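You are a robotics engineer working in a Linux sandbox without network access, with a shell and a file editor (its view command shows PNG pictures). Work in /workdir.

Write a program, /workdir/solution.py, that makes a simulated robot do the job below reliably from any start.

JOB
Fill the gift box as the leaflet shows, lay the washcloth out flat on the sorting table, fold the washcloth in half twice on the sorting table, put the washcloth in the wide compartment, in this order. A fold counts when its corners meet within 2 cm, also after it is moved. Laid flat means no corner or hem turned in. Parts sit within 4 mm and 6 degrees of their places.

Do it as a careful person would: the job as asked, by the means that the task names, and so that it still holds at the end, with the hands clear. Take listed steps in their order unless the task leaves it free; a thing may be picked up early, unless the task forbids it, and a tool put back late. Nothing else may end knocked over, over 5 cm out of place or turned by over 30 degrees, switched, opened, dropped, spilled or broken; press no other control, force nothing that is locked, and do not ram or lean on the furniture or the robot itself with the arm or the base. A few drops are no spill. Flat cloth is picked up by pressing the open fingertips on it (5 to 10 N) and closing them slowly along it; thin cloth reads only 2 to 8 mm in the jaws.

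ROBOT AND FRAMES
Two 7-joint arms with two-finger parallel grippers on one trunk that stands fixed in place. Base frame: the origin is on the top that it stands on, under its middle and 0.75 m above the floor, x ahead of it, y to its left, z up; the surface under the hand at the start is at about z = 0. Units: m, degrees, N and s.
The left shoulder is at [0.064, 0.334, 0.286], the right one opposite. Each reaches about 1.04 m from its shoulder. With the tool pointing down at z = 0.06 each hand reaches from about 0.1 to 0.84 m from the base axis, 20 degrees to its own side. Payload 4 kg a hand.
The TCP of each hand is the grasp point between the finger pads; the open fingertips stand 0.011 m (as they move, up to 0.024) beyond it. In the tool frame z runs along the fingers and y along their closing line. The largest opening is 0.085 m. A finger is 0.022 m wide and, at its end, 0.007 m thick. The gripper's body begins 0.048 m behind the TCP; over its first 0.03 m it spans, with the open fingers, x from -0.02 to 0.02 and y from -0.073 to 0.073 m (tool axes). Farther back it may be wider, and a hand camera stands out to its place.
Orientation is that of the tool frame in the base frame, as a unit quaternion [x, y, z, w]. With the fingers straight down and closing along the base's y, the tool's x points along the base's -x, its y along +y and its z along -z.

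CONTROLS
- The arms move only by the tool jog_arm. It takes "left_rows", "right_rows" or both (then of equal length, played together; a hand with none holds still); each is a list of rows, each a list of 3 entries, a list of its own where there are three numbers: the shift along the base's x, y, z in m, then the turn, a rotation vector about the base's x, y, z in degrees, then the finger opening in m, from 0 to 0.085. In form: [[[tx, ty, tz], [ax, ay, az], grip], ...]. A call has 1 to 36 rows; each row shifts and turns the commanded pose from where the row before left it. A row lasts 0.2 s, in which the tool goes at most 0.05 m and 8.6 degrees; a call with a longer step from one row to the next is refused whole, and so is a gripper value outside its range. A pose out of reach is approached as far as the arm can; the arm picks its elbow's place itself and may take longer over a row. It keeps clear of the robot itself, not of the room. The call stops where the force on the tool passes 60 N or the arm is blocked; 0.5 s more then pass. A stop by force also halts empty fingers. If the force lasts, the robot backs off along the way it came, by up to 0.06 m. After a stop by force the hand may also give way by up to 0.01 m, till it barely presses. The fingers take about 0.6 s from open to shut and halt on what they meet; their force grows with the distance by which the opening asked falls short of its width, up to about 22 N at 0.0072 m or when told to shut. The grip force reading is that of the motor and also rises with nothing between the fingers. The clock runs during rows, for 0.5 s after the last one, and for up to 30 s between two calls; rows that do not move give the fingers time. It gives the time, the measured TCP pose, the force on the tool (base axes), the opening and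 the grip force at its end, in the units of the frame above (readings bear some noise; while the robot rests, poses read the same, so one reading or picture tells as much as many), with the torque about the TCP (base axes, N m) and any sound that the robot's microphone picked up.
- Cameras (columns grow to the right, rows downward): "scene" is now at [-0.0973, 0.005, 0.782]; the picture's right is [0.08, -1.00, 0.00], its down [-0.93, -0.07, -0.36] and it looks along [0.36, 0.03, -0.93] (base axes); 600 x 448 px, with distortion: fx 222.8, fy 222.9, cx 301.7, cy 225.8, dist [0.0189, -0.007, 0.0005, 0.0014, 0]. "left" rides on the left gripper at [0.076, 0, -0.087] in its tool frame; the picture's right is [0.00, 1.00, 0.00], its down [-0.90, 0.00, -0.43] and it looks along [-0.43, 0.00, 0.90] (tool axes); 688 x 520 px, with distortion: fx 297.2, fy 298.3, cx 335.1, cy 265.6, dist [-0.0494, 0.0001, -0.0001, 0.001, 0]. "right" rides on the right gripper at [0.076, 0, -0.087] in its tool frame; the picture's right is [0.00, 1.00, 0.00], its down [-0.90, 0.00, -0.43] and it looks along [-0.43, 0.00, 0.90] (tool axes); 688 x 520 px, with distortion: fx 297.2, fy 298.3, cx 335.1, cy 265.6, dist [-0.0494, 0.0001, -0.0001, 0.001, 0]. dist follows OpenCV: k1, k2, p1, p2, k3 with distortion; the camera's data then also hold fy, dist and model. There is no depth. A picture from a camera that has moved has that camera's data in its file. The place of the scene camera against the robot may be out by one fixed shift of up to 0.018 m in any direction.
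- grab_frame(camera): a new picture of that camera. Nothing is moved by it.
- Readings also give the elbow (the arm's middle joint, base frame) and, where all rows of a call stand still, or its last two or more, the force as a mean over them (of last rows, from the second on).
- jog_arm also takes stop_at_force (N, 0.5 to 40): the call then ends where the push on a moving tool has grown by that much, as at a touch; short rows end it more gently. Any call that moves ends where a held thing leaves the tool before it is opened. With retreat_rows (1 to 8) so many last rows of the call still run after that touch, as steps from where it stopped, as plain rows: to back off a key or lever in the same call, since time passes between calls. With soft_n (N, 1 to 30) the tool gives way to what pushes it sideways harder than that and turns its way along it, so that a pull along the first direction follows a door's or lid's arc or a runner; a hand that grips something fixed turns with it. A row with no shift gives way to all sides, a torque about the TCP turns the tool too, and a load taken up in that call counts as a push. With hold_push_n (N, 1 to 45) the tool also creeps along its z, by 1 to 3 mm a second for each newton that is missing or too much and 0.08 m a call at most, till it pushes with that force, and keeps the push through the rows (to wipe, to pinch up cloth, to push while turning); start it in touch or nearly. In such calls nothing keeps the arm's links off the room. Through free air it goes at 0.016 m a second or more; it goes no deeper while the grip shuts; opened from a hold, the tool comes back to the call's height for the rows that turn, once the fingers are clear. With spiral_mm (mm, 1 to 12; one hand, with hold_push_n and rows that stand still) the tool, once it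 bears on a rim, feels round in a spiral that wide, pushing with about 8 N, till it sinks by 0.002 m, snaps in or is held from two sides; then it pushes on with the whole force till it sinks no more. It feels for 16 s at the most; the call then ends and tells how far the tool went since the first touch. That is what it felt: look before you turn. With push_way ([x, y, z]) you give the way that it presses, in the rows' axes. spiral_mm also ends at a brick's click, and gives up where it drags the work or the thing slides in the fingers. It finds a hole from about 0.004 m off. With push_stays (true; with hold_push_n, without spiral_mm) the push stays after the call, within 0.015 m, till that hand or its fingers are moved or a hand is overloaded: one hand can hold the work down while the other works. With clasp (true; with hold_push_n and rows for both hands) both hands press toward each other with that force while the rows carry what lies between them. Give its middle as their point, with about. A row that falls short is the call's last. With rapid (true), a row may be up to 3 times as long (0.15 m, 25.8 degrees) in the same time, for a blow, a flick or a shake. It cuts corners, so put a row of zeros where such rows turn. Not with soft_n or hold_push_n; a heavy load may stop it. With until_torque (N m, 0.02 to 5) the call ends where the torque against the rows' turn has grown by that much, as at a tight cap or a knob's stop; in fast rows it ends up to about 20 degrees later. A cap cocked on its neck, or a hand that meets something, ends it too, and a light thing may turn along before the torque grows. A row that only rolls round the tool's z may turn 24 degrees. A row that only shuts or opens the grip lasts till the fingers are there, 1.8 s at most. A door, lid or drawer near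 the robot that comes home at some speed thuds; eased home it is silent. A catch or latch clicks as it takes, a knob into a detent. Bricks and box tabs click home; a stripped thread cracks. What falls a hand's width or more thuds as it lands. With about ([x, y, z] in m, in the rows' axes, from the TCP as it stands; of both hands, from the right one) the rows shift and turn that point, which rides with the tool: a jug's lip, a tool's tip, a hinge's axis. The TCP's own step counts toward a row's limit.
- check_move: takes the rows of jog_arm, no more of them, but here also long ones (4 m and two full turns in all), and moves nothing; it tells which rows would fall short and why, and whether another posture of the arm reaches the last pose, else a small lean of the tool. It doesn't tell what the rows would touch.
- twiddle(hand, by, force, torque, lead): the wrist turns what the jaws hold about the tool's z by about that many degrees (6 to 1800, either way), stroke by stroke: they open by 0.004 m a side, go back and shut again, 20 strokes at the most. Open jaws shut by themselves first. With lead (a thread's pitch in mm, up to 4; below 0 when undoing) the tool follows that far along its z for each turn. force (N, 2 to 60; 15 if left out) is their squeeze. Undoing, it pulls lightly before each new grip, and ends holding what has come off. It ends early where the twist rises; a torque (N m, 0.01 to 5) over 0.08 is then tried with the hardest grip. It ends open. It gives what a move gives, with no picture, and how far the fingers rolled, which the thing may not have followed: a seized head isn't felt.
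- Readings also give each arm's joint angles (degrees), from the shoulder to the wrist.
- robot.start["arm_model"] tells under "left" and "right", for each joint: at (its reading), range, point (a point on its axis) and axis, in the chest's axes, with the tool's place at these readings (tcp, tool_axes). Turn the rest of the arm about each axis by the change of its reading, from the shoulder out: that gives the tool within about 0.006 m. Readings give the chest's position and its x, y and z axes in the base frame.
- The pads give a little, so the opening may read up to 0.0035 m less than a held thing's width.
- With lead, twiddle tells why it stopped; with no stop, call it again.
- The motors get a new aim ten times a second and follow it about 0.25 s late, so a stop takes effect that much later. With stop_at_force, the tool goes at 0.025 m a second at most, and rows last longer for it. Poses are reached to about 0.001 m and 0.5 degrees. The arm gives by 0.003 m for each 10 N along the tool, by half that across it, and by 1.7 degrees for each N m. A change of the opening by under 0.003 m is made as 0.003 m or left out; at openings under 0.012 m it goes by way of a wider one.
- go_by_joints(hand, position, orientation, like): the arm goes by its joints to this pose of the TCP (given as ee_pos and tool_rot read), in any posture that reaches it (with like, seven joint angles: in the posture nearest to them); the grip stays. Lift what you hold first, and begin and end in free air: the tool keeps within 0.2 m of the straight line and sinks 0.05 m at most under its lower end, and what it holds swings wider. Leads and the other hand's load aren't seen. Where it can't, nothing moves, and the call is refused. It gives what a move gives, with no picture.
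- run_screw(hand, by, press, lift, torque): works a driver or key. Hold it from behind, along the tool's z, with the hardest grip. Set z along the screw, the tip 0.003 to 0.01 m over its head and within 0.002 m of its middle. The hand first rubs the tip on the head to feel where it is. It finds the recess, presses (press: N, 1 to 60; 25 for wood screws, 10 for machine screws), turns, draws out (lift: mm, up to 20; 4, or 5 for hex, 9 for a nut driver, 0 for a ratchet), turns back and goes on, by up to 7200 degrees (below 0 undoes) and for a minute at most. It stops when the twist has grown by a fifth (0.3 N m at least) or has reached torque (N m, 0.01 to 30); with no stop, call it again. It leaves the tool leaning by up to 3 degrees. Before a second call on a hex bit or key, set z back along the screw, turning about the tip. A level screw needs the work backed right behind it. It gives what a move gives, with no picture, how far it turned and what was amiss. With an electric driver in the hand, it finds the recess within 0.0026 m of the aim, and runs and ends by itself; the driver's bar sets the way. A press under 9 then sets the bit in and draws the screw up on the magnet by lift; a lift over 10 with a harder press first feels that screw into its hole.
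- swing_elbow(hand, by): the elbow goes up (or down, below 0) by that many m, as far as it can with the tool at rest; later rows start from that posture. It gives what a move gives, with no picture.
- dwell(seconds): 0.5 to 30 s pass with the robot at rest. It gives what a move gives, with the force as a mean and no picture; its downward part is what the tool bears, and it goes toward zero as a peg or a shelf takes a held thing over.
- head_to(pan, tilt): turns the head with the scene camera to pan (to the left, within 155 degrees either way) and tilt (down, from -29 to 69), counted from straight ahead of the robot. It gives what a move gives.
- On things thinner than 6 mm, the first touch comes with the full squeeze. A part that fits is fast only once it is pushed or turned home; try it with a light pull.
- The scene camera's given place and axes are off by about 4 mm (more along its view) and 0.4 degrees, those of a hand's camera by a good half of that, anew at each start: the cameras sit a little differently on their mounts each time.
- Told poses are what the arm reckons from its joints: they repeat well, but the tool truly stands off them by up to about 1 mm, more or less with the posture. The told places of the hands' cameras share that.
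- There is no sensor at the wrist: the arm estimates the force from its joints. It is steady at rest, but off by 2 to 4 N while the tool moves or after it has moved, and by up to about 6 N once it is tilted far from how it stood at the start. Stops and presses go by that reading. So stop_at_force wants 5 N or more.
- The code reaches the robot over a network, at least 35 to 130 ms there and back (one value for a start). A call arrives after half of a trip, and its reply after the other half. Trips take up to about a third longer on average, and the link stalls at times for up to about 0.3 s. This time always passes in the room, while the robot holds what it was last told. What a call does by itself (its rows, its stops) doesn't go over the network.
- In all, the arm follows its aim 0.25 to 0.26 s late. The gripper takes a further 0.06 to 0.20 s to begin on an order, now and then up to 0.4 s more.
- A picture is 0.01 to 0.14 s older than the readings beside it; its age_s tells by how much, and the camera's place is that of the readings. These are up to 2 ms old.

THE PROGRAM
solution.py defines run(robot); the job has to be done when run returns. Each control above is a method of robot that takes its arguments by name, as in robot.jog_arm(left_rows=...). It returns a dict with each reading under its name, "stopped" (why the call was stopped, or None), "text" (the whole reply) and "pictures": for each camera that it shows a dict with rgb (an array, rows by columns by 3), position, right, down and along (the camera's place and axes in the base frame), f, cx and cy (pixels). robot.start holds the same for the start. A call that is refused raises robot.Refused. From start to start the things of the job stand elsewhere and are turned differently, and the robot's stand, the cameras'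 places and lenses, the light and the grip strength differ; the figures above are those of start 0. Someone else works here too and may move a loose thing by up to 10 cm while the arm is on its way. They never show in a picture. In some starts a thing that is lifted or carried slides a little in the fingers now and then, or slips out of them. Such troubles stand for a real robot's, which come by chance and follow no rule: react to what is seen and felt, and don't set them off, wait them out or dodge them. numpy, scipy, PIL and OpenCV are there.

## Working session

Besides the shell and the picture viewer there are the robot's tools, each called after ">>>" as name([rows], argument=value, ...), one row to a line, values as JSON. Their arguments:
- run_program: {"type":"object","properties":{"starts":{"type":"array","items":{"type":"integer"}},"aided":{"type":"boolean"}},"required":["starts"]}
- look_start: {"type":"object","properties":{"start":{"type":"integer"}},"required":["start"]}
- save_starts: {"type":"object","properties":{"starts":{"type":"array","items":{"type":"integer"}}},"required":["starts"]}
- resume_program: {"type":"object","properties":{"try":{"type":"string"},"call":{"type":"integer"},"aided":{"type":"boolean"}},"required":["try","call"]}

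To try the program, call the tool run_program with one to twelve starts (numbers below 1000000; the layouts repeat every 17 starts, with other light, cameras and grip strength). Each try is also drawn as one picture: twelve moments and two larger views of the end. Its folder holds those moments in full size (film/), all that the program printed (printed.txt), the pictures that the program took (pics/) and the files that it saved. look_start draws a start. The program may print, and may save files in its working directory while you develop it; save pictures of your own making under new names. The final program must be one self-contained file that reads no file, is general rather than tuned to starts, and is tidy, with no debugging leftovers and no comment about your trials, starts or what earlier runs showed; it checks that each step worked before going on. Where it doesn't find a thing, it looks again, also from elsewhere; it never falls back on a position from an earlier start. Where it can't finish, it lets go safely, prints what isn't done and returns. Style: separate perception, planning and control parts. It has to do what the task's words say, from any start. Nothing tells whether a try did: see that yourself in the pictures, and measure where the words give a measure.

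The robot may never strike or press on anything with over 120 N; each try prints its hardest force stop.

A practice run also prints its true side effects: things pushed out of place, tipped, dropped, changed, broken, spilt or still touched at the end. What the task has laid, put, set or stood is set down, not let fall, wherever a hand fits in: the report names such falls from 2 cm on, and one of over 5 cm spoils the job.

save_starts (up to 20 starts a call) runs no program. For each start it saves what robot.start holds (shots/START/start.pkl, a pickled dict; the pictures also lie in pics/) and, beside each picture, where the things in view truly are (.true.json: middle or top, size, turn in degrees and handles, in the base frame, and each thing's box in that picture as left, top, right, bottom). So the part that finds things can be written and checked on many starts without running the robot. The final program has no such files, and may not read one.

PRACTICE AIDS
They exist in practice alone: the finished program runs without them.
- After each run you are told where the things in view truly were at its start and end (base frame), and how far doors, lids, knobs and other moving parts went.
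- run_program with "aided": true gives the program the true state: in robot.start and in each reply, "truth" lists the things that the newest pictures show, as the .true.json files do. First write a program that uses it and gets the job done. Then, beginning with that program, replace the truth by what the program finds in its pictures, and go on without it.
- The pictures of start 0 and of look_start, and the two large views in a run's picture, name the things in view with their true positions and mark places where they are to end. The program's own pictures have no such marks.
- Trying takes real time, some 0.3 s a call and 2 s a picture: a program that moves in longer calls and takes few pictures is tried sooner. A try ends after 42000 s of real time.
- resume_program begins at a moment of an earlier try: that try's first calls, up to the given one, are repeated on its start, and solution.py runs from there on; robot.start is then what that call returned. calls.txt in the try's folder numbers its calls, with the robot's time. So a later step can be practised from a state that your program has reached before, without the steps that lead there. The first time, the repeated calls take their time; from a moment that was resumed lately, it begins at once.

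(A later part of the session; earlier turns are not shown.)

```bash
cd /workdir; cat src/a_head.py src/b_geometry.py src/c_control.py
```

```text
"""Fill the gift box as its leaflet shows, then flatten, fold and pack the washcloth.

Parts: geometry, control (Arms), perception (views, box, parts, leaflet, cloth), planning
(Room and the plan_* functions) and the job itself. Units are metres, degrees and newtons.
"""
import copy
import itertools
import math
from contextlib import suppress
from dataclasses import dataclass, replace
from functools import cached_property, lru_cache

import cv2
import numpy as np
from scipy import ndimage
from scipy.optimize import least_squares, linear_sum_assignment
from scipy.spatial.transform import Rotation

HANDS = ("left", "right")
OTHER = {"left": "right", "right": "left"}

# The robot's own build.
SHOULDER = {"left": np.array([0.06, 0.33, 0.286]), "right": np.array([0.06, -0.33, 0.286])}
UPPER_ARM, FOREARM, WRIST_TO_TCP = 0.4208, 0.3143, 0.3095
POST_RADIUS = 0.046
WIDE_OPEN = 0.085
CAMERA_OFFSET, CAMERA_HEIGHT = 0.076, 0.087

# The things of the job.
BOX_HALF = np.array([0.089, 0.1425])
BOX_FLOOR, BOX_RIM, BOX_WALL = 0.010, 0.056, 0.003
DIVIDER, WIDE_MIDDLE, NARROW_MIDDLE = -0.034, 0.0535, -0.0875
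BOARD_TOP = 0.006
LONG_STRIP, SHORT_STRIP, STRIP_HEIGHT, STRIP_THICKNESS = 0.170, 0.102, 0.04, 0.003
HOLDER_FLOOR, SLOT_OFFSET = 0.008, 0.029
JAR_RADIUS, JAR_HEIGHT, LID_RADIUS = 0.0225, 0.067, 0.0185
LEAFLET_HALF_WIDTH, LEAFLET_DEPTH, LEAFLET_RIDGE, LEAFLET_HEIGHT = 0.21, 0.193, 0.157, 0.265
CLOTH_SIDE = 0.264


class Failed(Exception):
    """A step did not work out; the text says which."""


# ======================================================================================
# Geometry
# ======================================================================================

UP = np.array([0.0, 0.0, 1.0])


def unit(angle):
    """Level unit vector at a bearing."""
    return np.array([math.cos(math.radians(angle)), math.sin(math.radians(angle)), 0.0])


def bearing(vector):
    return math.degrees(math.atan2(vector[1], vector[0]))


def wrap(angle, period=360.0):
    return (angle + period / 2) % period - period / 2


def at_height(point, z):
    return np.array([point[0], point[1], z])


def span(a, b):
    """Level distance between two points."""
    return math.hypot(a[0] - b[0], a[1] - b[1])


def crossing(a, along_a, b, along_b):
    """Where two level lines meet."""
    return a + along_a * np.cross(b - a, along_b)[2] / (np.cross(along_a, along_b)[2] or 1e-9)


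@dataclass
class Frame:
    """A frame with u along its yaw, v to the left of that and z up.

    `lean` is a level vector: the way its z leans, as long as the angle.
    """
    origin: np.ndarray
    yaw: float
    lean: np.ndarray = (0.0, 0.0, 0.0)

    @property
    def tilt(self):
        return math.hypot(*self.lean)

    @property
    def axes(self):
        level = np.array([unit(self.yaw), unit(self.yaw + 90), UP])
        if not self.tilt:
            return level
        return Rotation.from_rotvec(np.cross(UP, self.lean), degrees=True).apply(level)

    def moved(self, shift, turn=0.0, pitch=0.0, roll=0.0):
        """Shifted along its own axes, turned, and leant toward its u and its v."""
        return Frame(self.to_base(shift), self.yaw + turn,
                     self.lean + pitch * unit(self.yaw) + roll * unit(self.yaw + 90))

    def carried(self, old, new):
        """Where this frame gets to when what it stands on goes from `old` to `new`."""
        return Frame(new.to_base(old.to_local(self.origin)), self.yaw + new.yaw - old.yaw, self.lean)

    def at(self, u, v, z=0.0):
        return self.to_base(np.array([u, v, z]))

    def to_base(self, points):
        return self.origin + np.asarray(points) @ self.axes

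    def to_local(self, points):
        return (np.asarray(points) - self.origin) @ self.axes.T


def finger_length(opening):
    """How far the fingertips stand beyond the TCP."""
    return 0.024 - 0.013 * (opening / WIDE_OPEN) ** 2


@dataclass
class Pose:
    """A hand that points down, turned by `yaw` and then leant, with its opening.

    The camera sits on the side opposite to `yaw` and the fingers close square to it.
    `lean` is a level vector: the way the fingers point, as long as their angle.
    """
    p: np.ndarray
    yaw: float
    lean: np.ndarray = (0.0, 0.0, 0.0)
    grip: float = 0.0

    @property
    def rot(self):
        tilt = Rotation.from_rotvec(np.cross(self.lean, UP), degrees=True)
        turn = Rotation.from_euler("z", self.yaw, degrees=True)
        return (tilt * turn).as_matrix() @ np.diag([-1.0, 1.0, -1.0])

    @property
    def tip(self):
        return self.p + self.rot[:, 2] * finger_length(self.grip)

    @classmethod
    def from_tip(cls, tip, yaw, lean=(0.0, 0.0, 0.0), grip=0.0):
        pose = cls(np.asarray(tip, float), yaw, np.asarray(lean, float), grip)
        return pose.shifted(-pose.rot[:, 2] * finger_length(grip))

    @classmethod
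    def from_rotation(cls, p, rot, near_yaw, grip):
        way = rot[:, 2]
        lean = unit(bearing(way)) * math.degrees(math.acos(np.clip(-way[2], -1, 1)))
        upright = Rotation.from_rotvec(np.cross(UP, lean), degrees=True).apply(rot[:, 0])
        return cls(np.array(p, float), near_yaw + wrap(bearing(-upright) - near_yaw), lean, grip)

    def shifted(self, by):
        return replace(self, p=self.p + by)

    def raised(self, by):
        return self.shifted(UP * by)

    def opened(self, grip):
        return replace(self, grip=grip)

    def blend(self, other, share):
        def mix(a, b):
            return (1 - share) * np.asarray(a) + share * np.asarray(b)
        return Pose(mix(self.p, other.p), float(mix(self.yaw, other.yaw)),
                    mix(self.lean, other.lean), other.grip)


def turn_between(a, b):
    return Rotation.from_matrix(b.rot @ a.rot.T).as_rotvec(degrees=True)


def wrist_of(pose):
    return pose.p - WRIST_TO_TCP * pose.rot[:, 2]


def highest_elbow(hand, pose):
    arm = wrist_of(pose) - SHOULDER[hand]
    length = np.linalg.norm(arm)
    along = arm / length
    across = UP - along * along[2]
    part = min(UPPER_ARM, (length ** 2 + UPPER_ARM ** 2 - FOREARM ** 2) / (2 * length))
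    return (SHOULDER[hand] + along * part
            + across / np.linalg.norm(across) * math.sqrt(UPPER_ARM ** 2 - part ** 2))


def wrist_bearing(hand, pose):
    """Bearing of the wrist from the shoulder; the yaw has one turn of travel from there."""
    return bearing(wrist_of(pose) - SHOULDER[hand])


def wound(hand, pose):
    """The same pose with its yaw counted within the travel of the last joint."""
    start = wrist_bearing(hand, pose)
    return replace(pose, yaw=start + (pose.yaw - start) % 360)


# ======================================================================================
# Control
# ======================================================================================

class Stopped(Failed):
    """A move ended before its goal."""


class Arms:
    """Moves the hands through poses and keeps the latest readings."""

    ROWS_PER_CALL = 36
    TURN_PER_ROW = 8.0
    ARRIVED = 0.02
    THINNEST = 0.0013

    def __init__(self, robot):
        self.robot = robot
        self.reading = robot.start
        self.mount = {camera: np.zeros(6) for camera in (*HANDS, "scene")}
        self.cast = {camera: np.ones(3) for camera in (*HANDS, "scene")}
        self.grip = {hand: min(self.opening(hand), WIDE_OPEN) for hand in HANDS}
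        self.yaw = dict.fromkeys(HANDS, 0.0)
        self.yaw = {hand: wound(hand, self.pose(hand)).yaw for hand in HANDS}
        self.aim = {hand: self.pose(hand) for hand in HANDS}

    def pose(self, hand):
        rot = Rotation.from_quat(self.reading[hand + "_tool_rot"]).as_matrix()
        return Pose.from_rotation(self.reading[hand + "_ee_pos"], rot, self.yaw[hand],
                                  self.grip[hand])

    def commanded(self, hand):
        """Where the next rows start: the last aim, unless the hand is plainly somewhere else."""
        aim, now = self.aim[hand], self.pose(hand)
        near = math.dist(aim.p, now.p) < 0.0012 and np.linalg.norm(turn_between(aim, now)) < 0.7
        return aim.opened(now.grip) if near else now

    def opening(self, hand):
        return self.reading[hand + "_opening"]

    def force(self, hand):
        return np.array(self.reading[hand + "_ft_force"])

    def grips_something(self, hand):
        return self.grip[hand] == 0 and self.opening(hand) > self.THINNEST

    def tips_apart(self):
        return np.linalg.norm(self.pose("left").tip - self.pose("right").tip)

    def _call(self, control, **arguments):
        try:
            return getattr(self.robot, control)(**arguments)
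        except self.robot.Refused as refusal:
            raise Failed(f"{control} was refused: {refusal}") from refusal

    def look(self, camera):
        reply = self._call("grab_frame", camera=camera)
        log_picture(self, camera, reply) #DBG
        view = View(reply["pictures"][camera], self.cast[camera], self.reading.get(camera + "_opening"))
        return view.remounted(self.mount[camera])

    def wait(self, seconds):
        self.reading = self._call("dwell", seconds=seconds)

    def _steps(self, paths, step):
        """Cut the hands' paths, played leg by leg together, into poses one row apart."""
        steps = {hand: [self.commanded(hand)] for hand in paths}
        for leg in zip(*paths.values()):
            starts = [poses[-1] for poses in steps.values()]
            count = max(math.ceil(max(
                np.linalg.norm(b.p - a.p) / step, 1e-6,
                math.hypot(abs(b.yaw - a.yaw) + 0.1 * np.linalg.norm(np.subtract(b.lean, a.lean)),
                           np.linalg.norm(np.subtract(b.lean, a.lean))) / self.TURN_PER_ROW))
                for a, b in zip(starts, leg))
            for poses, a, b in zip(steps.values(), starts, leg):
                poses += [a.blend(b, (k + 1) / count) for k in range(count)]
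        return steps

    @staticmethod
    def _rows(poses):
        return [[(b.p - a.p).tolist(), turn_between(a, b).tolist(), float(b.grip)]
                for a, b in zip(poses, poses[1:])]

    def _play(self, steps, **options):
        """One call. Returns why it ended early, or None."""
        rows = {hand + "_rows": self._rows(poses) for hand, poses in steps.items()}
        self.reading = self._call("jog_arm", **rows, **options)
        trouble = self.reading["stopped"]
        for hand, poses in steps.items():
            now = self.pose(hand)
            nearest = min(poses[::-1], key=lambda q: np.linalg.norm(q.p - now.p)
                          + 0.002 * abs(wrap(q.yaw - now.yaw)))
            self.yaw[hand] = nearest.yaw
            self.aim[hand] = self.pose(hand) if trouble else poses[-1]
            self.grip[hand] = nearest.grip if trouble else poses[-1].grip
            slack = 0.3 if "out of reach" in self.reading["text"] else 1.0
            if not trouble and (np.linalg.norm(poses[-1].p - now.p) > self.ARRIVED * slack
                                or np.linalg.norm(turn_between(now, poses[-1])) > 12 * slack):
                trouble = f"the {hand} arm fell short"
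        log_jog(self, steps, trouble) #DBG
        return trouble

    def move(self, paths, step=0.045, **options):
        """Follow `paths` ({hand: [poses]}) at `step` metres a row; raises Stopped."""
        steps = self._steps(paths, step)
        for first in range(0, len(next(iter(steps.values()))) - 1, self.ROWS_PER_CALL):
            trouble = self._play({hand: poses[first:first + self.ROWS_PER_CALL + 1]
                                  for hand, poses in steps.items()}, **options)
            if trouble:
                raise Stopped(trouble)

    def carry(self, paths, step):
        """Like move; arms that get in each other's way make for the goal again with raised elbows."""
        for hand in paths:
            self.raise_elbow(hand)
        try:
            self.move(paths, step)
        except Stopped:
            if self.reading["stopped"]:
                raise
            for hand in paths:
                self.raise_elbow(hand)
            self.move({hand: path[-1:] for hand, path in paths.items()}, step)

    def go(self, hand, *poses, step=0.045, **options):
        self.move({hand: list(poses)}, step, **options)

    def probe(self, goals, force=5.0, step=0.02):
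        """Creep toward `goals` ({hand: pose}); True if a hand met resistance on the way."""
        return self._feel({hand: [goal] for hand, goal in goals.items()}, force, step)

    def creep(self, hand, poses, force, step=0.02):
        """Like probe, for one hand along several poses."""
        return self._feel({hand: poses}, force, step)

    def _feel(self, paths, force, step):
        try:
            self.move(paths, step, stop_at_force=force)
        except Stopped:
            if not self.reading["stopped"]:
                raise
            return True
        return False

    def trim(self, hand):
        """Make up for what the hand lags behind its aim, sideways and in yaw."""
        aim, now = self.commanded(hand), self.pose(hand)
        self.go(hand, replace(aim, p=aim.p + at_height(aim.p - now.p, 0), yaw=2 * aim.yaw - now.yaw))
        self.aim[hand] = aim
        print("   trim", np.round(ab((aim.p - now.p) * 1e3), 1), "%.2f" % (aim.yaw - now.yaw), "->", np.round(ab((aim.p - self.pose(hand).p) * 1e3), 1), "%.2f" % (aim.yaw - self.pose(hand).yaw)) #DBG

    def press(self, hand, poses, force):
        """Play `poses`, one to a row, while the hand bears on what is under it."""
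        now = self.pose(hand)
        poses = [pose.shifted(now.p - poses[0].p) for pose in poses]
        rows = [[(b.tip - a.tip).tolist(), [0.0, 0.0, 0.0], float(b.grip)]
                for a, b in zip(poses[:1] * 2 + poses, poses[:1] + poses)]
        self.reading = self._call("jog_arm", **{hand + "_rows": rows}, hold_push_n=force)
        self.grip[hand] = poses[-1].grip

    def raise_elbow(self, hand):
        """The elbow drifts over many moves, which would run the shoulder into its stop."""
        drift = math.dist(self.reading[hand + "_elbow"], highest_elbow(hand, self.pose(hand)))
        if drift > 0.08:
            before = self.reading[hand + "_joint angles"] #DBG
            self.reading = self._call("swing_elbow", hand=hand, by=0.3)
            print("   elbow", hand, "%.3f -> %.3f" % (drift, math.dist(self.reading[hand + "_elbow"], highest_elbow(hand, self.pose(hand)))), before, self.reading[hand + "_joint angles"], ab(self.pose(hand).p)) #DBG

    def unwind(self, hand, pose):
        """Go to `pose` by the joints if the arm has rolled over; only for hands in free air."""
        there = math.dist(self.pose(hand).p, pose.p) < self.ARRIVED
        if there and abs(self.reading[hand + "_joint angles"][2]) < 45:
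            return
        sign, way = (1 if hand == "right" else -1), wrist_bearing(hand, pose)
        print("   unwind", hand, self.reading[hand + "_joint angles"]) #DBG
        self.reading = self._call("go_by_joints", hand=hand, position=pose.p.tolist(),
                                  orientation=Rotation.from_matrix(pose.rot).as_quat().tolist(),
                                  like=[sign * way, 18, 0, 93, 0, 71, sign * (pose.yaw - way - 180)])
        print("   ->", self.reading[hand + "_joint angles"]) #DBG
        self.yaw[hand] = pose.yaw
        self.aim[hand] = self.pose(hand)

    def set_grip(self, hand, opening):
        self.go(hand, self.commanded(hand).opened(opening))

    def can_follow(self, paths):
        """Ask the robot whether the paths are in reach and clear of its own body."""
        steps = self._steps(paths, 0.045)
        count = len(next(iter(steps.values()))) - 1
        picks = np.unique(np.linspace(0, count, min(count, 24) + 1).round().astype(int))
        rows = {hand + "_rows": self._rows([poses[k] for k in picks])
                for hand, poses in steps.items()}
        text = self._call("check_move", **rows)["text"]
        if "every row is in reach" not in text: print("   check:", text[:260]) #DBG
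        return "every row is in reach" in text
```

```bash
cd /workdir; cat src/d_view.py src/e_shapes.py src/f_parts.py
```

```text
# ======================================================================================
# Perception: cameras and colours
# ======================================================================================

class View:
    """A picture with its camera and, for a hand's camera, the opening of the fingers before it."""

    def __init__(self, picture, cast=np.ones(3), opening=WIDE_OPEN):
        self.rgb, self.cast, self.opening = np.asarray(picture["rgb"]), cast, opening
        self.position = np.array(picture["position"], float)
        axes = np.array([picture[key] for key in ("right", "down", "along")], float)
        self.axes = Rotation.from_matrix(axes).as_matrix()
        self.matrix = np.array([[picture["f"], 0, picture["cx"]],
                                [0, picture.get("fy", picture["f"]), picture["cy"]], [0, 0, 1]])
        self.dist = np.array(picture.get("dist", np.zeros(5)), float)

    def remounted(self, error):
        """This view with its camera shifted (m) and turned (rad) in its own axes."""
        view = copy.copy(self)
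        view.position = self.position + error[:3] @ self.axes
        view.axes = Rotation.from_rotvec(error[3:]).as_matrix().T @ self.axes
        return view

    def project(self, points):
        local = (np.asarray(points) - self.position) @ self.axes.T
        depth = np.maximum(local[..., 2], 1e-4)
        x, y = local[..., 0] / depth, local[..., 1] / depth
        k1, k2, p1, p2 = self.dist[:4]
        r2 = np.minimum(x * x + y * y, 4.0)
        k = 1 + k1 * r2 + k2 * r2 * r2
        x, y = (x * k + 2 * p1 * x * y + p2 * (r2 + 2 * x * x),
                y * k + p1 * (r2 + 2 * y * y) + 2 * p2 * x * y)
        pixels = np.stack([x, y], -1) * np.diag(self.matrix)[:2] + self.matrix[:2, 2]
        return np.clip(pixels, -1e4, 1e4)

    def rays(self, pixels):
        flat = cv2.undistortPoints(np.array(pixels, float).reshape(-1, 1, 2), self.matrix, self.dist)
        return np.column_stack([flat.reshape(-1, 2), np.ones(len(flat))]) @ self.axes

    def on_level(self, pixels, z):
        """Where the pixels' rays meet the level at height z."""
        rays = self.rays(pixels)
        return self.position + rays * (z - self.position[2]) / rays[:, 2:]

    @cached_property
    def log_rgb(self):
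        return np.log(cv2.GaussianBlur(self.rgb.astype(np.float32), (0, 0), 0.7) + 4)

    @cached_property
    def magenta(self):
        """Red and blue against green: little changed by shadow or by warm or cold light."""
        return self.log_rgb @ np.float32([1, -2, 1])

    @cached_property
    def past_fingers(self):
        """The part of the picture that the fingers leave free."""
        rows, columns = np.indices(self.rgb.shape[:2])
        if self.opening is None:
            return rows >= 0
        x = (columns - self.matrix[0, 2]) / self.matrix[0, 0]
        y = (rows - self.matrix[1, 2]) / self.matrix[1, 1]
        if self.opening < 0.014:
            return y < np.maximum(0.11, 0.5 * abs(x))
        return (y < 0.11) | ((abs(x) < 0.3) & (y < 0.58))

    @cached_property
    def white(self):
        """The darkest channel, as a share of what is bright in the picture."""
        darkest = cv2.GaussianBlur(self.rgb.astype(np.float32), (0, 0), 0.6).min(2)
        return darkest / np.percentile(darkest, 95)

    @cached_property
    def hsv(self):
        """Hue (degrees), saturation and value, freed of the camera's colour cast."""
        neutral = cv2.GaussianBlur(self.rgb.astype(np.float32), (0, 0), 0.7) / (255 * self.cast)
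        return cv2.cvtColor(neutral.astype(np.float32), cv2.COLOR_RGB2HSV)

    @cached_property
    def brown(self):
        """Red against green, which tells card from wood; dulled where a jar's colour shows."""
        red = cv2.GaussianBlur(self.log_rgb @ np.float32([1, -1, 0]), (0, 0), 0.7)
        red -= math.log(self.cast[0] / self.cast[1])
        gaudy = (self.hsv[..., 1] > 0.68) | (abs(wrap(self.hsv[..., 0] - 40)) > 35) | (red > 0.45)
        gaudy = cv2.morphologyEx(gaudy.astype(np.uint8), cv2.MORPH_OPEN, np.ones((5, 5)))
        return np.where(cv2.dilate(gaudy, np.ones((5, 5))), 0.12, np.clip(red, 0.08, 0.32))

    @staticmethod
    def at_pixels(image, pixels):
        """Values of `image` at pixels; 0 outside."""
        flat = np.reshape(pixels, (-1, pixels.shape[-2], 2)).astype(np.float32)
        values = cv2.remap(np.asarray(image, np.float32), flat, None, cv2.INTER_LINEAR)
        return values.reshape(pixels.shape[:-1] + image.shape[2:])

    def sample(self, image, points):
        """Values of `image`, which is as large as the picture, at points in the room."""
        return self.at_pixels(image, self.project(points))


class Grid:
    """A raster on a level of the room, for pictures seen from straight above."""

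    def __init__(self, frame, u_range, v_range, cell):
        self.frame, self.cell = frame, cell
        self.u, self.v = np.arange(*u_range, cell), np.arange(*v_range, cell)

    def points(self, z):
        u, v = np.meshgrid(self.u, self.v)
        return self.frame.to_base(np.stack([u, v, np.full_like(u, z)], -1))

    def to_base(self, cells, z=0.0):
        """Points in the room for (column, row) pairs."""
        local = np.asarray(cells, float) * self.cell + [self.u[0], self.v[0]]
        return self.frame.to_base(np.concatenate([local, np.full_like(local[..., :1], z)], -1))


# ======================================================================================
# Perception: things of known shape
# ======================================================================================

def search(view, image, marks, centre, reach, yaws, cell=0.003):
    """Frame near `centre` at which `image` best agrees with `marks`, rows of u, v, z, weight."""
    rim = math.ceil(np.linalg.norm(marks[:, :2], axis=1).max() / cell) + 1
    count = 2 * round(reach / cell) + 1
    bounds = np.array([-(count // 2 + rim), count // 2 + rim + 0.5]) * cell
    grid = Grid(Frame(at_height(centre, 0), 0), bounds, bounds, cell)
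    levels = {z: view.sample(image, grid.points(z)) for z in set(marks[:, 2])}
    best = (-np.inf, None)
    for yaw in yaws:
        offsets = (marks[:, :2] @ Frame(None, yaw).axes[:2, :2] / cell).round().astype(int) + rim
        score = sum(weight * levels[z][row:row + count, column:column + count]
                    for (column, row), (z, weight) in zip(offsets, marks[:, 2:].astype(float)))
        if score.max() > best[0]:
            row, column = np.unravel_index(score.argmax(), score.shape)
            best = score.max(), Frame(grid.to_base([column + rim, row + rim]), float(yaw))
    return best[1]


class Edges:
    """Straight borders of a thing in its own frame, cut into short pieces."""

    def __init__(self, borders, piece=0.016):
        """`borders` holds start, end and the side on which the picture's values are higher."""
        points, inward = [], []
        for start, end, side in borders:
            count = max(1, round(math.dist(start, end) / piece))
            points += list(np.linspace(start, end, count * 9).reshape(count, 9, 3))
            inward += [side] * count
        self.points, self.inward = np.array(points), np.array(inward, float)

    def marks(self, gap):
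        """Marks for `search`: on the thing and beside it, `gap` from each piece."""
        return np.concatenate([
            np.column_stack([(self.points[:, 4] + sign * gap * self.inward).round(3),
                             np.full(len(self.points), sign)]) for sign in (1, -1)])

    def sight(self, view, image, frame, reach, contrast):
        """Which pieces show within `reach` metres of their places, their pixels and normals."""
        points = frame.to_base(self.points)
        pixels = view.project(points)
        along = pixels[:, -1] - pixels[:, 0]
        normal = along[:, ::-1] * [1, -1] / (np.linalg.norm(along, axis=1)[:, None] + 1e-9)
        inward = view.project(points[:, 4] + 0.001 * self.inward @ frame.axes) - pixels[:, 4]
        normal *= np.sign((normal * inward).sum(1))[:, None]
        most = max(2.0, reach * view.matrix[0, 0] / math.dist(points.mean((0, 1)), view.position))
        steps = np.arange(-most - 1.5, most + 1.6, 0.25)
        across = pixels[:, :, None] + steps[:, None] * normal[:, None, None]
        profiles = view.at_pixels(image, across).mean(1)
        rise = profiles[:, 8:] - profiles[:, :-8]
        peak = rise[:, 2:-2].argmax(1) + 2
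        left, top, right = (rise[np.arange(len(rise)), peak + k] for k in (-2, 0, 2))
        shift = steps[peak + 4] + 0.25 * (right - left) / np.maximum(2 * top - left - right, 1e-9)
        in_view = view.at_pixels(view.past_fingers, across).min((1, 2)) > 0.99
        seen = in_view & (top > contrast) & (top >= np.maximum(left, right))
        return seen, in_view, pixels[:, 4] + shift[:, None] * normal, normal


@dataclass
class Fit:
    """A fitted frame, the error of the camera's mount, and how well the borders agree."""
    frame: Frame
    mount: np.ndarray
    agreement: float
    pieces: int


MOUNT_SPREAD = np.array([0.002, 0.002, 0.005, 0.004, 0.004, 0.004])
LEVEL_PLAY, NO_PLAY = (0.02, 0.02, 0, 5, 0, 0), (0,) * 6


def fit_edges(sights, frame, reaches, contrast, play=LEVEL_PLAY, mount_free=False):
    """Move `frame` till the borders meet those in the pictures; `sights` are (view, image, edges).

    `play` tells how far the frame may be off, in the order of Frame.moved.
    """
    spread = np.r_[play, MOUNT_SPREAD * mount_free]
    free = np.flatnonzero(spread)
    state = np.zeros(len(free))

    def unpack(state):
        values = np.zeros(len(spread))
        values[free] = state * spread[free]
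        return frame.moved(values[:3], *values[3:6]), values[6:]

    def misses(state, found):
        placed, mount = unpack(state)
        return np.concatenate([
            ((view.remounted(mount).project(placed.to_base(edges.points[seen, 4]))
              - pixels[seen]) * normal[seen]).sum(1)
            for (view, _, edges), (seen, _, pixels, normal) in zip(sights, found)])

    for reach in reaches:
        placed, mount = unpack(state)
        found = [edges.sight(view.remounted(mount), image, placed, reach, contrast)
                 for view, image, edges in sights]
        slack = 0.5 + 100 * reach
        state = least_squares(lambda state: np.r_[misses(state, found) / slack, 0.5 * state], state,
                              loss="cauchy").x
    agreeing = int((abs(misses(state, found)) < 1.2).sum())
    DBG["misses"] = misses(state, found); DBG["found"] = found #DBG
    return Fit(*unpack(state), agreeing / max(1, sum(row[1].sum() for row in found)), agreeing)


def box_walls():
    """Middle lines of the walls' tops, short of the corners, with their normals."""
    u, v = BOX_HALF - BOX_WALL / 2
    return ([((x, 0.006 - v, BOX_RIM), (x, v - 0.006, BOX_RIM), unit(0)) for x in (-u, u)]
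            + [((0.006 - u, y, BOX_RIM), (u - 0.006, y, BOX_RIM), unit(90)) for y in (-v, DIVIDER, v)])


RIM = Edges([(start - side * BOX_WALL / 2, end - side * BOX_WALL / 2, side)
             for start, end, normal in box_walls() for side in (normal, -normal)])


def spot_box(view, centre):
    """The box anywhere around `centre`, by the thin white lines of its rim; None if not there."""
    lines = cv2.morphologyEx(view.log_rgb.min(2), cv2.MORPH_TOPHAT, np.ones((7, 7)))
    lines = cv2.GaussianBlur(np.minimum(lines, 0.25) * view.past_fingers, (0, 0), 1.5)
    marks = np.array([(*point, 1) for start, end, _ in box_walls()
                      for point in np.linspace(start, end, round(math.dist(start, end) / 0.015))])
    frame = search(view, lines, marks, centre, 0.25, range(-180, 180, 2))
    return fit_box([view], frame, mount_free=True)


def fit_box(views, frame, play=LEVEL_PLAY, mount_free=False, least=25):
    fit = fit_edges([(view, view.white, RIM) for view in views], frame,
                    (0.007, 0.003, 0.0015), 0.03, play, mount_free)
    return fit if fit.agreement > 0.5 and fit.pieces > least else None


FACE_UP = np.array([0, LEAFLET_RIDGE, LEAFLET_HEIGHT]) / math.hypot(LEAFLET_RIDGE, LEAFLET_HEIGHT)
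LEAFLET_BORDER = Edges(
    [((0.006 - LEAFLET_HALF_WIDTH, 0, 0), (LEAFLET_HALF_WIDTH - 0.006, 0, 0), unit(90))]
    + [(side * LEAFLET_HALF_WIDTH * unit(0) + 0.01 * FACE_UP,
        side * LEAFLET_HALF_WIDTH * unit(0) + 0.15 * FACE_UP, -side * unit(0)) for side in (-1, 1)])


def spot_leaflet(view, centre, reach=0.22):
    """The leaflet that faces the robot, by the foot and the sides of its white front; or None."""
    pale = cv2.GaussianBlur(view.log_rgb.min(2), (0, 0), 1.5)
    pale = np.clip(pale, *np.percentile(pale[view.past_fingers], (30, 97)))
    pale = (pale - pale.mean()) * view.past_fingers
    frame = search(view, pale, LEAFLET_BORDER.marks(0.005), centre, reach, range(-130, -9, 2), 0.004)
    fit = fit_edges([(view, view.white, LEAFLET_BORDER)], frame, (0.01, 0.004), 0.03)
    return fit if fit.agreement > 0.5 and fit.pieces > 20 else None


# ======================================================================================
# Perception: jars, strips and the leaflet's plan
# ======================================================================================

# Hue, its tolerance and the least saturation of each jar, under white light.
COLOURS = {"orange": (25, 12, 0.66), "yellow": (49, 11, 0.55), "green": (137, 30, 0.25),
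           "blue": (217, 16, 0.36), "purple": (259, 23, 0.22), "pink": (329, 24, 0.2)}
ROUND = np.array([unit(angle) for angle in range(0, 361, 15)])
LID_BORDER = Edges([(LID_RADIUS * a, LID_RADIUS * b, -unit(bearing(a + b)))
                    for a, b in zip(ROUND, ROUND[1:])])
JAR_HULL = np.concatenate([radius * ROUND[1:] - UP * depth for radius, depth in (
    (LID_RADIUS, 0), (JAR_RADIUS, 0.02), (JAR_RADIUS, 0.028), (JAR_RADIUS, JAR_HEIGHT))])


def white_of(view, box):
    """The colour in which this camera shows the white floor of the empty box."""
    floor = Grid(box, (-0.05, 0.05), (0.02, 0.1), 0.005).points(BOX_FLOOR)
    colour = np.median(view.sample(view.rgb, floor).reshape(-1, 3), axis=0)
    return colour / colour.mean()


def colour_mask(hsv, colour, floor=0.05):
    hue, tolerance, saturation = COLOURS[colour]
    return ((abs(wrap(hsv[..., 0] - hue)) < tolerance) & (hsv[..., 1] > saturation)
            & (hsv[..., 2] > floor))


def patches(mask, least):
    """Contours of the patches in `mask` that have at least so many pixels."""
    mask = cv2.morphologyEx(mask.astype(np.uint8), cv2.MORPH_OPEN, np.ones((3, 3)))
    contours = cv2.findContours(mask, cv2.RETR_EXTERNAL, cv2.CHAIN_APPROX_NONE)[0]
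    return [contour[:, 0] for contour in contours if cv2.contourArea(contour) >= least]


def spot_jars(view, colour):
    """Rough places of the patches that have a jar's colour and size, the likeliest first."""
    found = []
    for pixels in patches(colour_mask(view.hsv, colour), 60):
        if view.rays(pixels)[:, 2].max() < -0.2:
            rim = view.on_level(pixels, 0.06)
            area = cv2.contourArea(rim[:, :2].astype(np.float32))
            if 0.0006 < area < 0.0045:
                found.append((abs(area - 0.002), rim.mean(0)))
    return [place for _, place in sorted(found, key=lambda pair: pair[0])]


def outline_jar(views, colour, place):
    """The frame on the lid of the jar near `place`, by its coloured silhouette; or None.

    The lid and the shoulder have to fill the silhouette; label and shadow may hide the rest.
    """
    ways, reaches = ROUND[1:, :2].T, []
    for view in views:
        near = [pixels for pixels in patches(colour_mask(view.hsv, colour), 30)
                if span(view.on_level(pixels.mean(0), 0.05)[0], place) < 0.06]
        if not near:
            return None
        reaches.append((np.concatenate(near) @ ways).max(0) + 0.8)

    def frame(state):
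        return Frame(state[:3], 0.0, at_height(state[3:], 0) * 1000).moved((0, 0, JAR_HEIGHT / 2))

    def misses(state):
        models = [view.project(frame(state).to_base(JAR_HULL)) @ ways for view in views]
        return np.concatenate([np.clip(reach, model[:-len(ways.T)].max(0), model.max(0)) - reach
                               for model, reach in zip(models, reaches)])

    state = guess = np.r_[at_height(place, 0.038), 0, 0]
    for slack in (4, 1):
        state = least_squares(lambda s: np.r_[misses(s), (s - guess)[2:] / [0.004, 0.015, 0.015]],
                              state, loss="cauchy", f_scale=slack, x_scale=0.01).x
    return frame(state) if (abs(misses(state)) < 1.5).mean() > 0.6 else None


def fit_lid(views, colour, lid, play=(0.01, 0.01, 0.005, 0, 15, 15), least=18):
    """The frame on the jar's lid near `lid`, by the lid's rim and the jar's flanks; or None."""
    if lid is None or not all(lid_shows(view, colour, lid) for view in views):
        return None
    sights = []
    for view in views:
        unlike = view.log_rgb - np.median(view.sample(view.log_rgb, lid.to_base(0.01 * ROUND)), axis=0)
        ways = bearing(lid.to_local(view.position)) + np.r_[-108:-60:12, 60:108:12]
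        flanks = Edges([(JAR_RADIUS * unit(way) - UP * 0.021, JAR_RADIUS * unit(way + 12) - UP * 0.021,
                         -unit(way + 6)) for way in ways])
        sights += [(view, -np.sqrt(np.linalg.norm(unlike, axis=2) + 0.3), LID_BORDER),
                   (view, -np.sqrt(2 * unlike.std(2) + 0.3), flanks)]
    fit = fit_edges(sights, lid, (0.004, 0.002, 0.001), 0.02, play)
    DBG["lid_fit"] = fit #DBG
    return fit.frame if fit.pieces > least * len(views) else None


def lid_shows(view, colour, lid):
    coloured = colour_mask(view.hsv, colour) & view.past_fingers
    return view.sample(coloured, lid.to_base(0.012 * ROUND)).mean() > 0.9


def strip_borders(length, seen_from):
    """Top and ends of the strip's face on its +v (1) or -v (-1) side."""
    u, v = length / 2, seen_from * STRIP_THICKNESS / 2
    return Edges([((0.004 - u, v, 0), (u - 0.004, v, 0), -UP)]
                 + [((side * u, v, -0.036), (side * u, v, -0.002), -side * unit(0))
                    for side in (-1, 1)], piece=0.008)


def fit_strip(view, length, strip):
    """The strip near `strip`, with the share of its silhouette that shows as the agreement."""
    edges = strip_borders(length, np.sign(strip.to_local(view.position)[1]))
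    fit = fit_edges([(view, view.brown - 0.2 * view.log_rgb[..., 1], edges)], strip,
                    (0.005, 0.002, 0.001), 0.015)
    return replace(fit, agreement=fit.pieces / len(edges.points))


def spot_strip(view, length, centre, reach, box, least):
    """The frame on top of a strip that stands outside the narrow compartment, or None.

    Brown faces are tried in turn; `least` is the share of its silhouette that has to show.
    """
    u, heights = length / 2, (0.022, 0.032, 0.042)
    marks = np.array([(x, 0, z, 1) for x in np.linspace(0.004 - u, u - 0.004, 12) for z in heights]
                     + [(x, 0, 0.058, -1.5) for x in np.linspace(-u, u, 12)]
                     + [(side * (u + 0.006), 0, z, -3) for side in (-1, 1) for z in heights])
    brown, fits = (view.brown - 0.12) * view.past_fingers, []

    def leave_out(frame, *sides):
        corners = view.project(frame.to_base(list(itertools.product(*sides))))
        cv2.fillConvexPoly(brown, cv2.convexHull(corners.astype(np.int32)), 0.0)

    leave_out(box, (-BOX_HALF[0], BOX_HALF[0]), (-BOX_HALF[1], DIVIDER), (0, BOX_RIM))
    while len(fits) < 5 and not any(fit.agreement > 0.85 for fit in fits):
        frame = search(view, brown, marks, centre, reach, range(-90, 90, 3), 0.002)
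        frame.origin[2] = HOLDER_FLOOR + STRIP_HEIGHT
        fits.append(fit_strip(view, length, frame))
        leave_out(frame, (-u, u), (-0.003, 0.003), (-STRIP_HEIGHT, 0))
    best = max(fits, key=lambda fit: fit.agreement)
    DBG["strip_fit"] = best #DBG
    return best.frame if best.agreement > least else None


def strip_stands(view, length, strip):
    """Whether, seen at a slant, the card's brown ends where the top of `strip` is."""
    side, along = np.sign(strip.to_local(view.position)[1]), np.linspace(-0.45, 0.45, 25) * length
    face, behind = (strip.to_base([(u, side * v, z) for u in along]) for v, z in ((0.002, -0.004), (-0.005, 0)))
    seen = view.sample(view.past_fingers, face) > 0.99
    DBG["stands"] = (seen.sum(), seen.any() and np.median((view.sample(view.brown, face) - view.sample(view.brown, behind))[seen])) #DBG
    return seen.any() and np.median((view.sample(view.brown, face) - view.sample(view.brown, behind))[seen]) > 0.04


def jar_stands(view, colour, lid):
    """Whether the jar's lid shows within the tolerance of `lid`."""
    found = fit_lid([view], colour, lid, (0.01, 0.01, 0, 0, 0, 0), least=10)
    DBG["stands"] = found and np.round(lid.to_local(found.origin) * 1e3, 1) #DBG
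    return found is not None and span(found.origin, lid.origin) < 0.0033


def read_plan(view, leaflet):
    """The colours in the leaflet's view from above: the row at the divider, then the outer one."""
    cell = 0.001
    u, up = np.meshgrid(np.arange(-LEAFLET_HALF_WIDTH, LEAFLET_HALF_WIDTH, cell),
                        np.arange(0, 0.15, cell))
    face = leaflet.to_base(u[..., None] * unit(0) + up[..., None] * FACE_UP)
    hsv = view.sample(view.hsv, face) * view.sample(view.past_fingers, face)[..., None]
    hsv[..., 0] = view.at_pixels(view.hsv[..., 0], view.project(face).round())
    hsv[..., 1] *= 1.25
    discs = {}
    for colour in COLOURS:
        circles = [(cv2.minEnclosingCircle(pixels), cv2.contourArea(pixels))
                   for pixels in patches(colour_mask(hsv, colour), 60)]
        discs[colour] = [np.array(centre) for (centre, radius), area in circles
                         if area > 0.6 * math.pi * radius ** 2]
    for centres in itertools.product(*discs.values()):
        order = sorted(zip(discs, centres), key=lambda pair: -pair[1][1])
        rows = [sorted(row, key=lambda pair: pair[1][0]) for row in (order[:3], order[3:])]
        places = np.array([[centre for _, centre in row] for row in rows])
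        if max(np.ptp(places[..., 0], axis=0).max(), np.ptp(places[..., 1], axis=1).max()) < 5:
            return [[colour for colour, _ in row] for row in rows]
    return None
```

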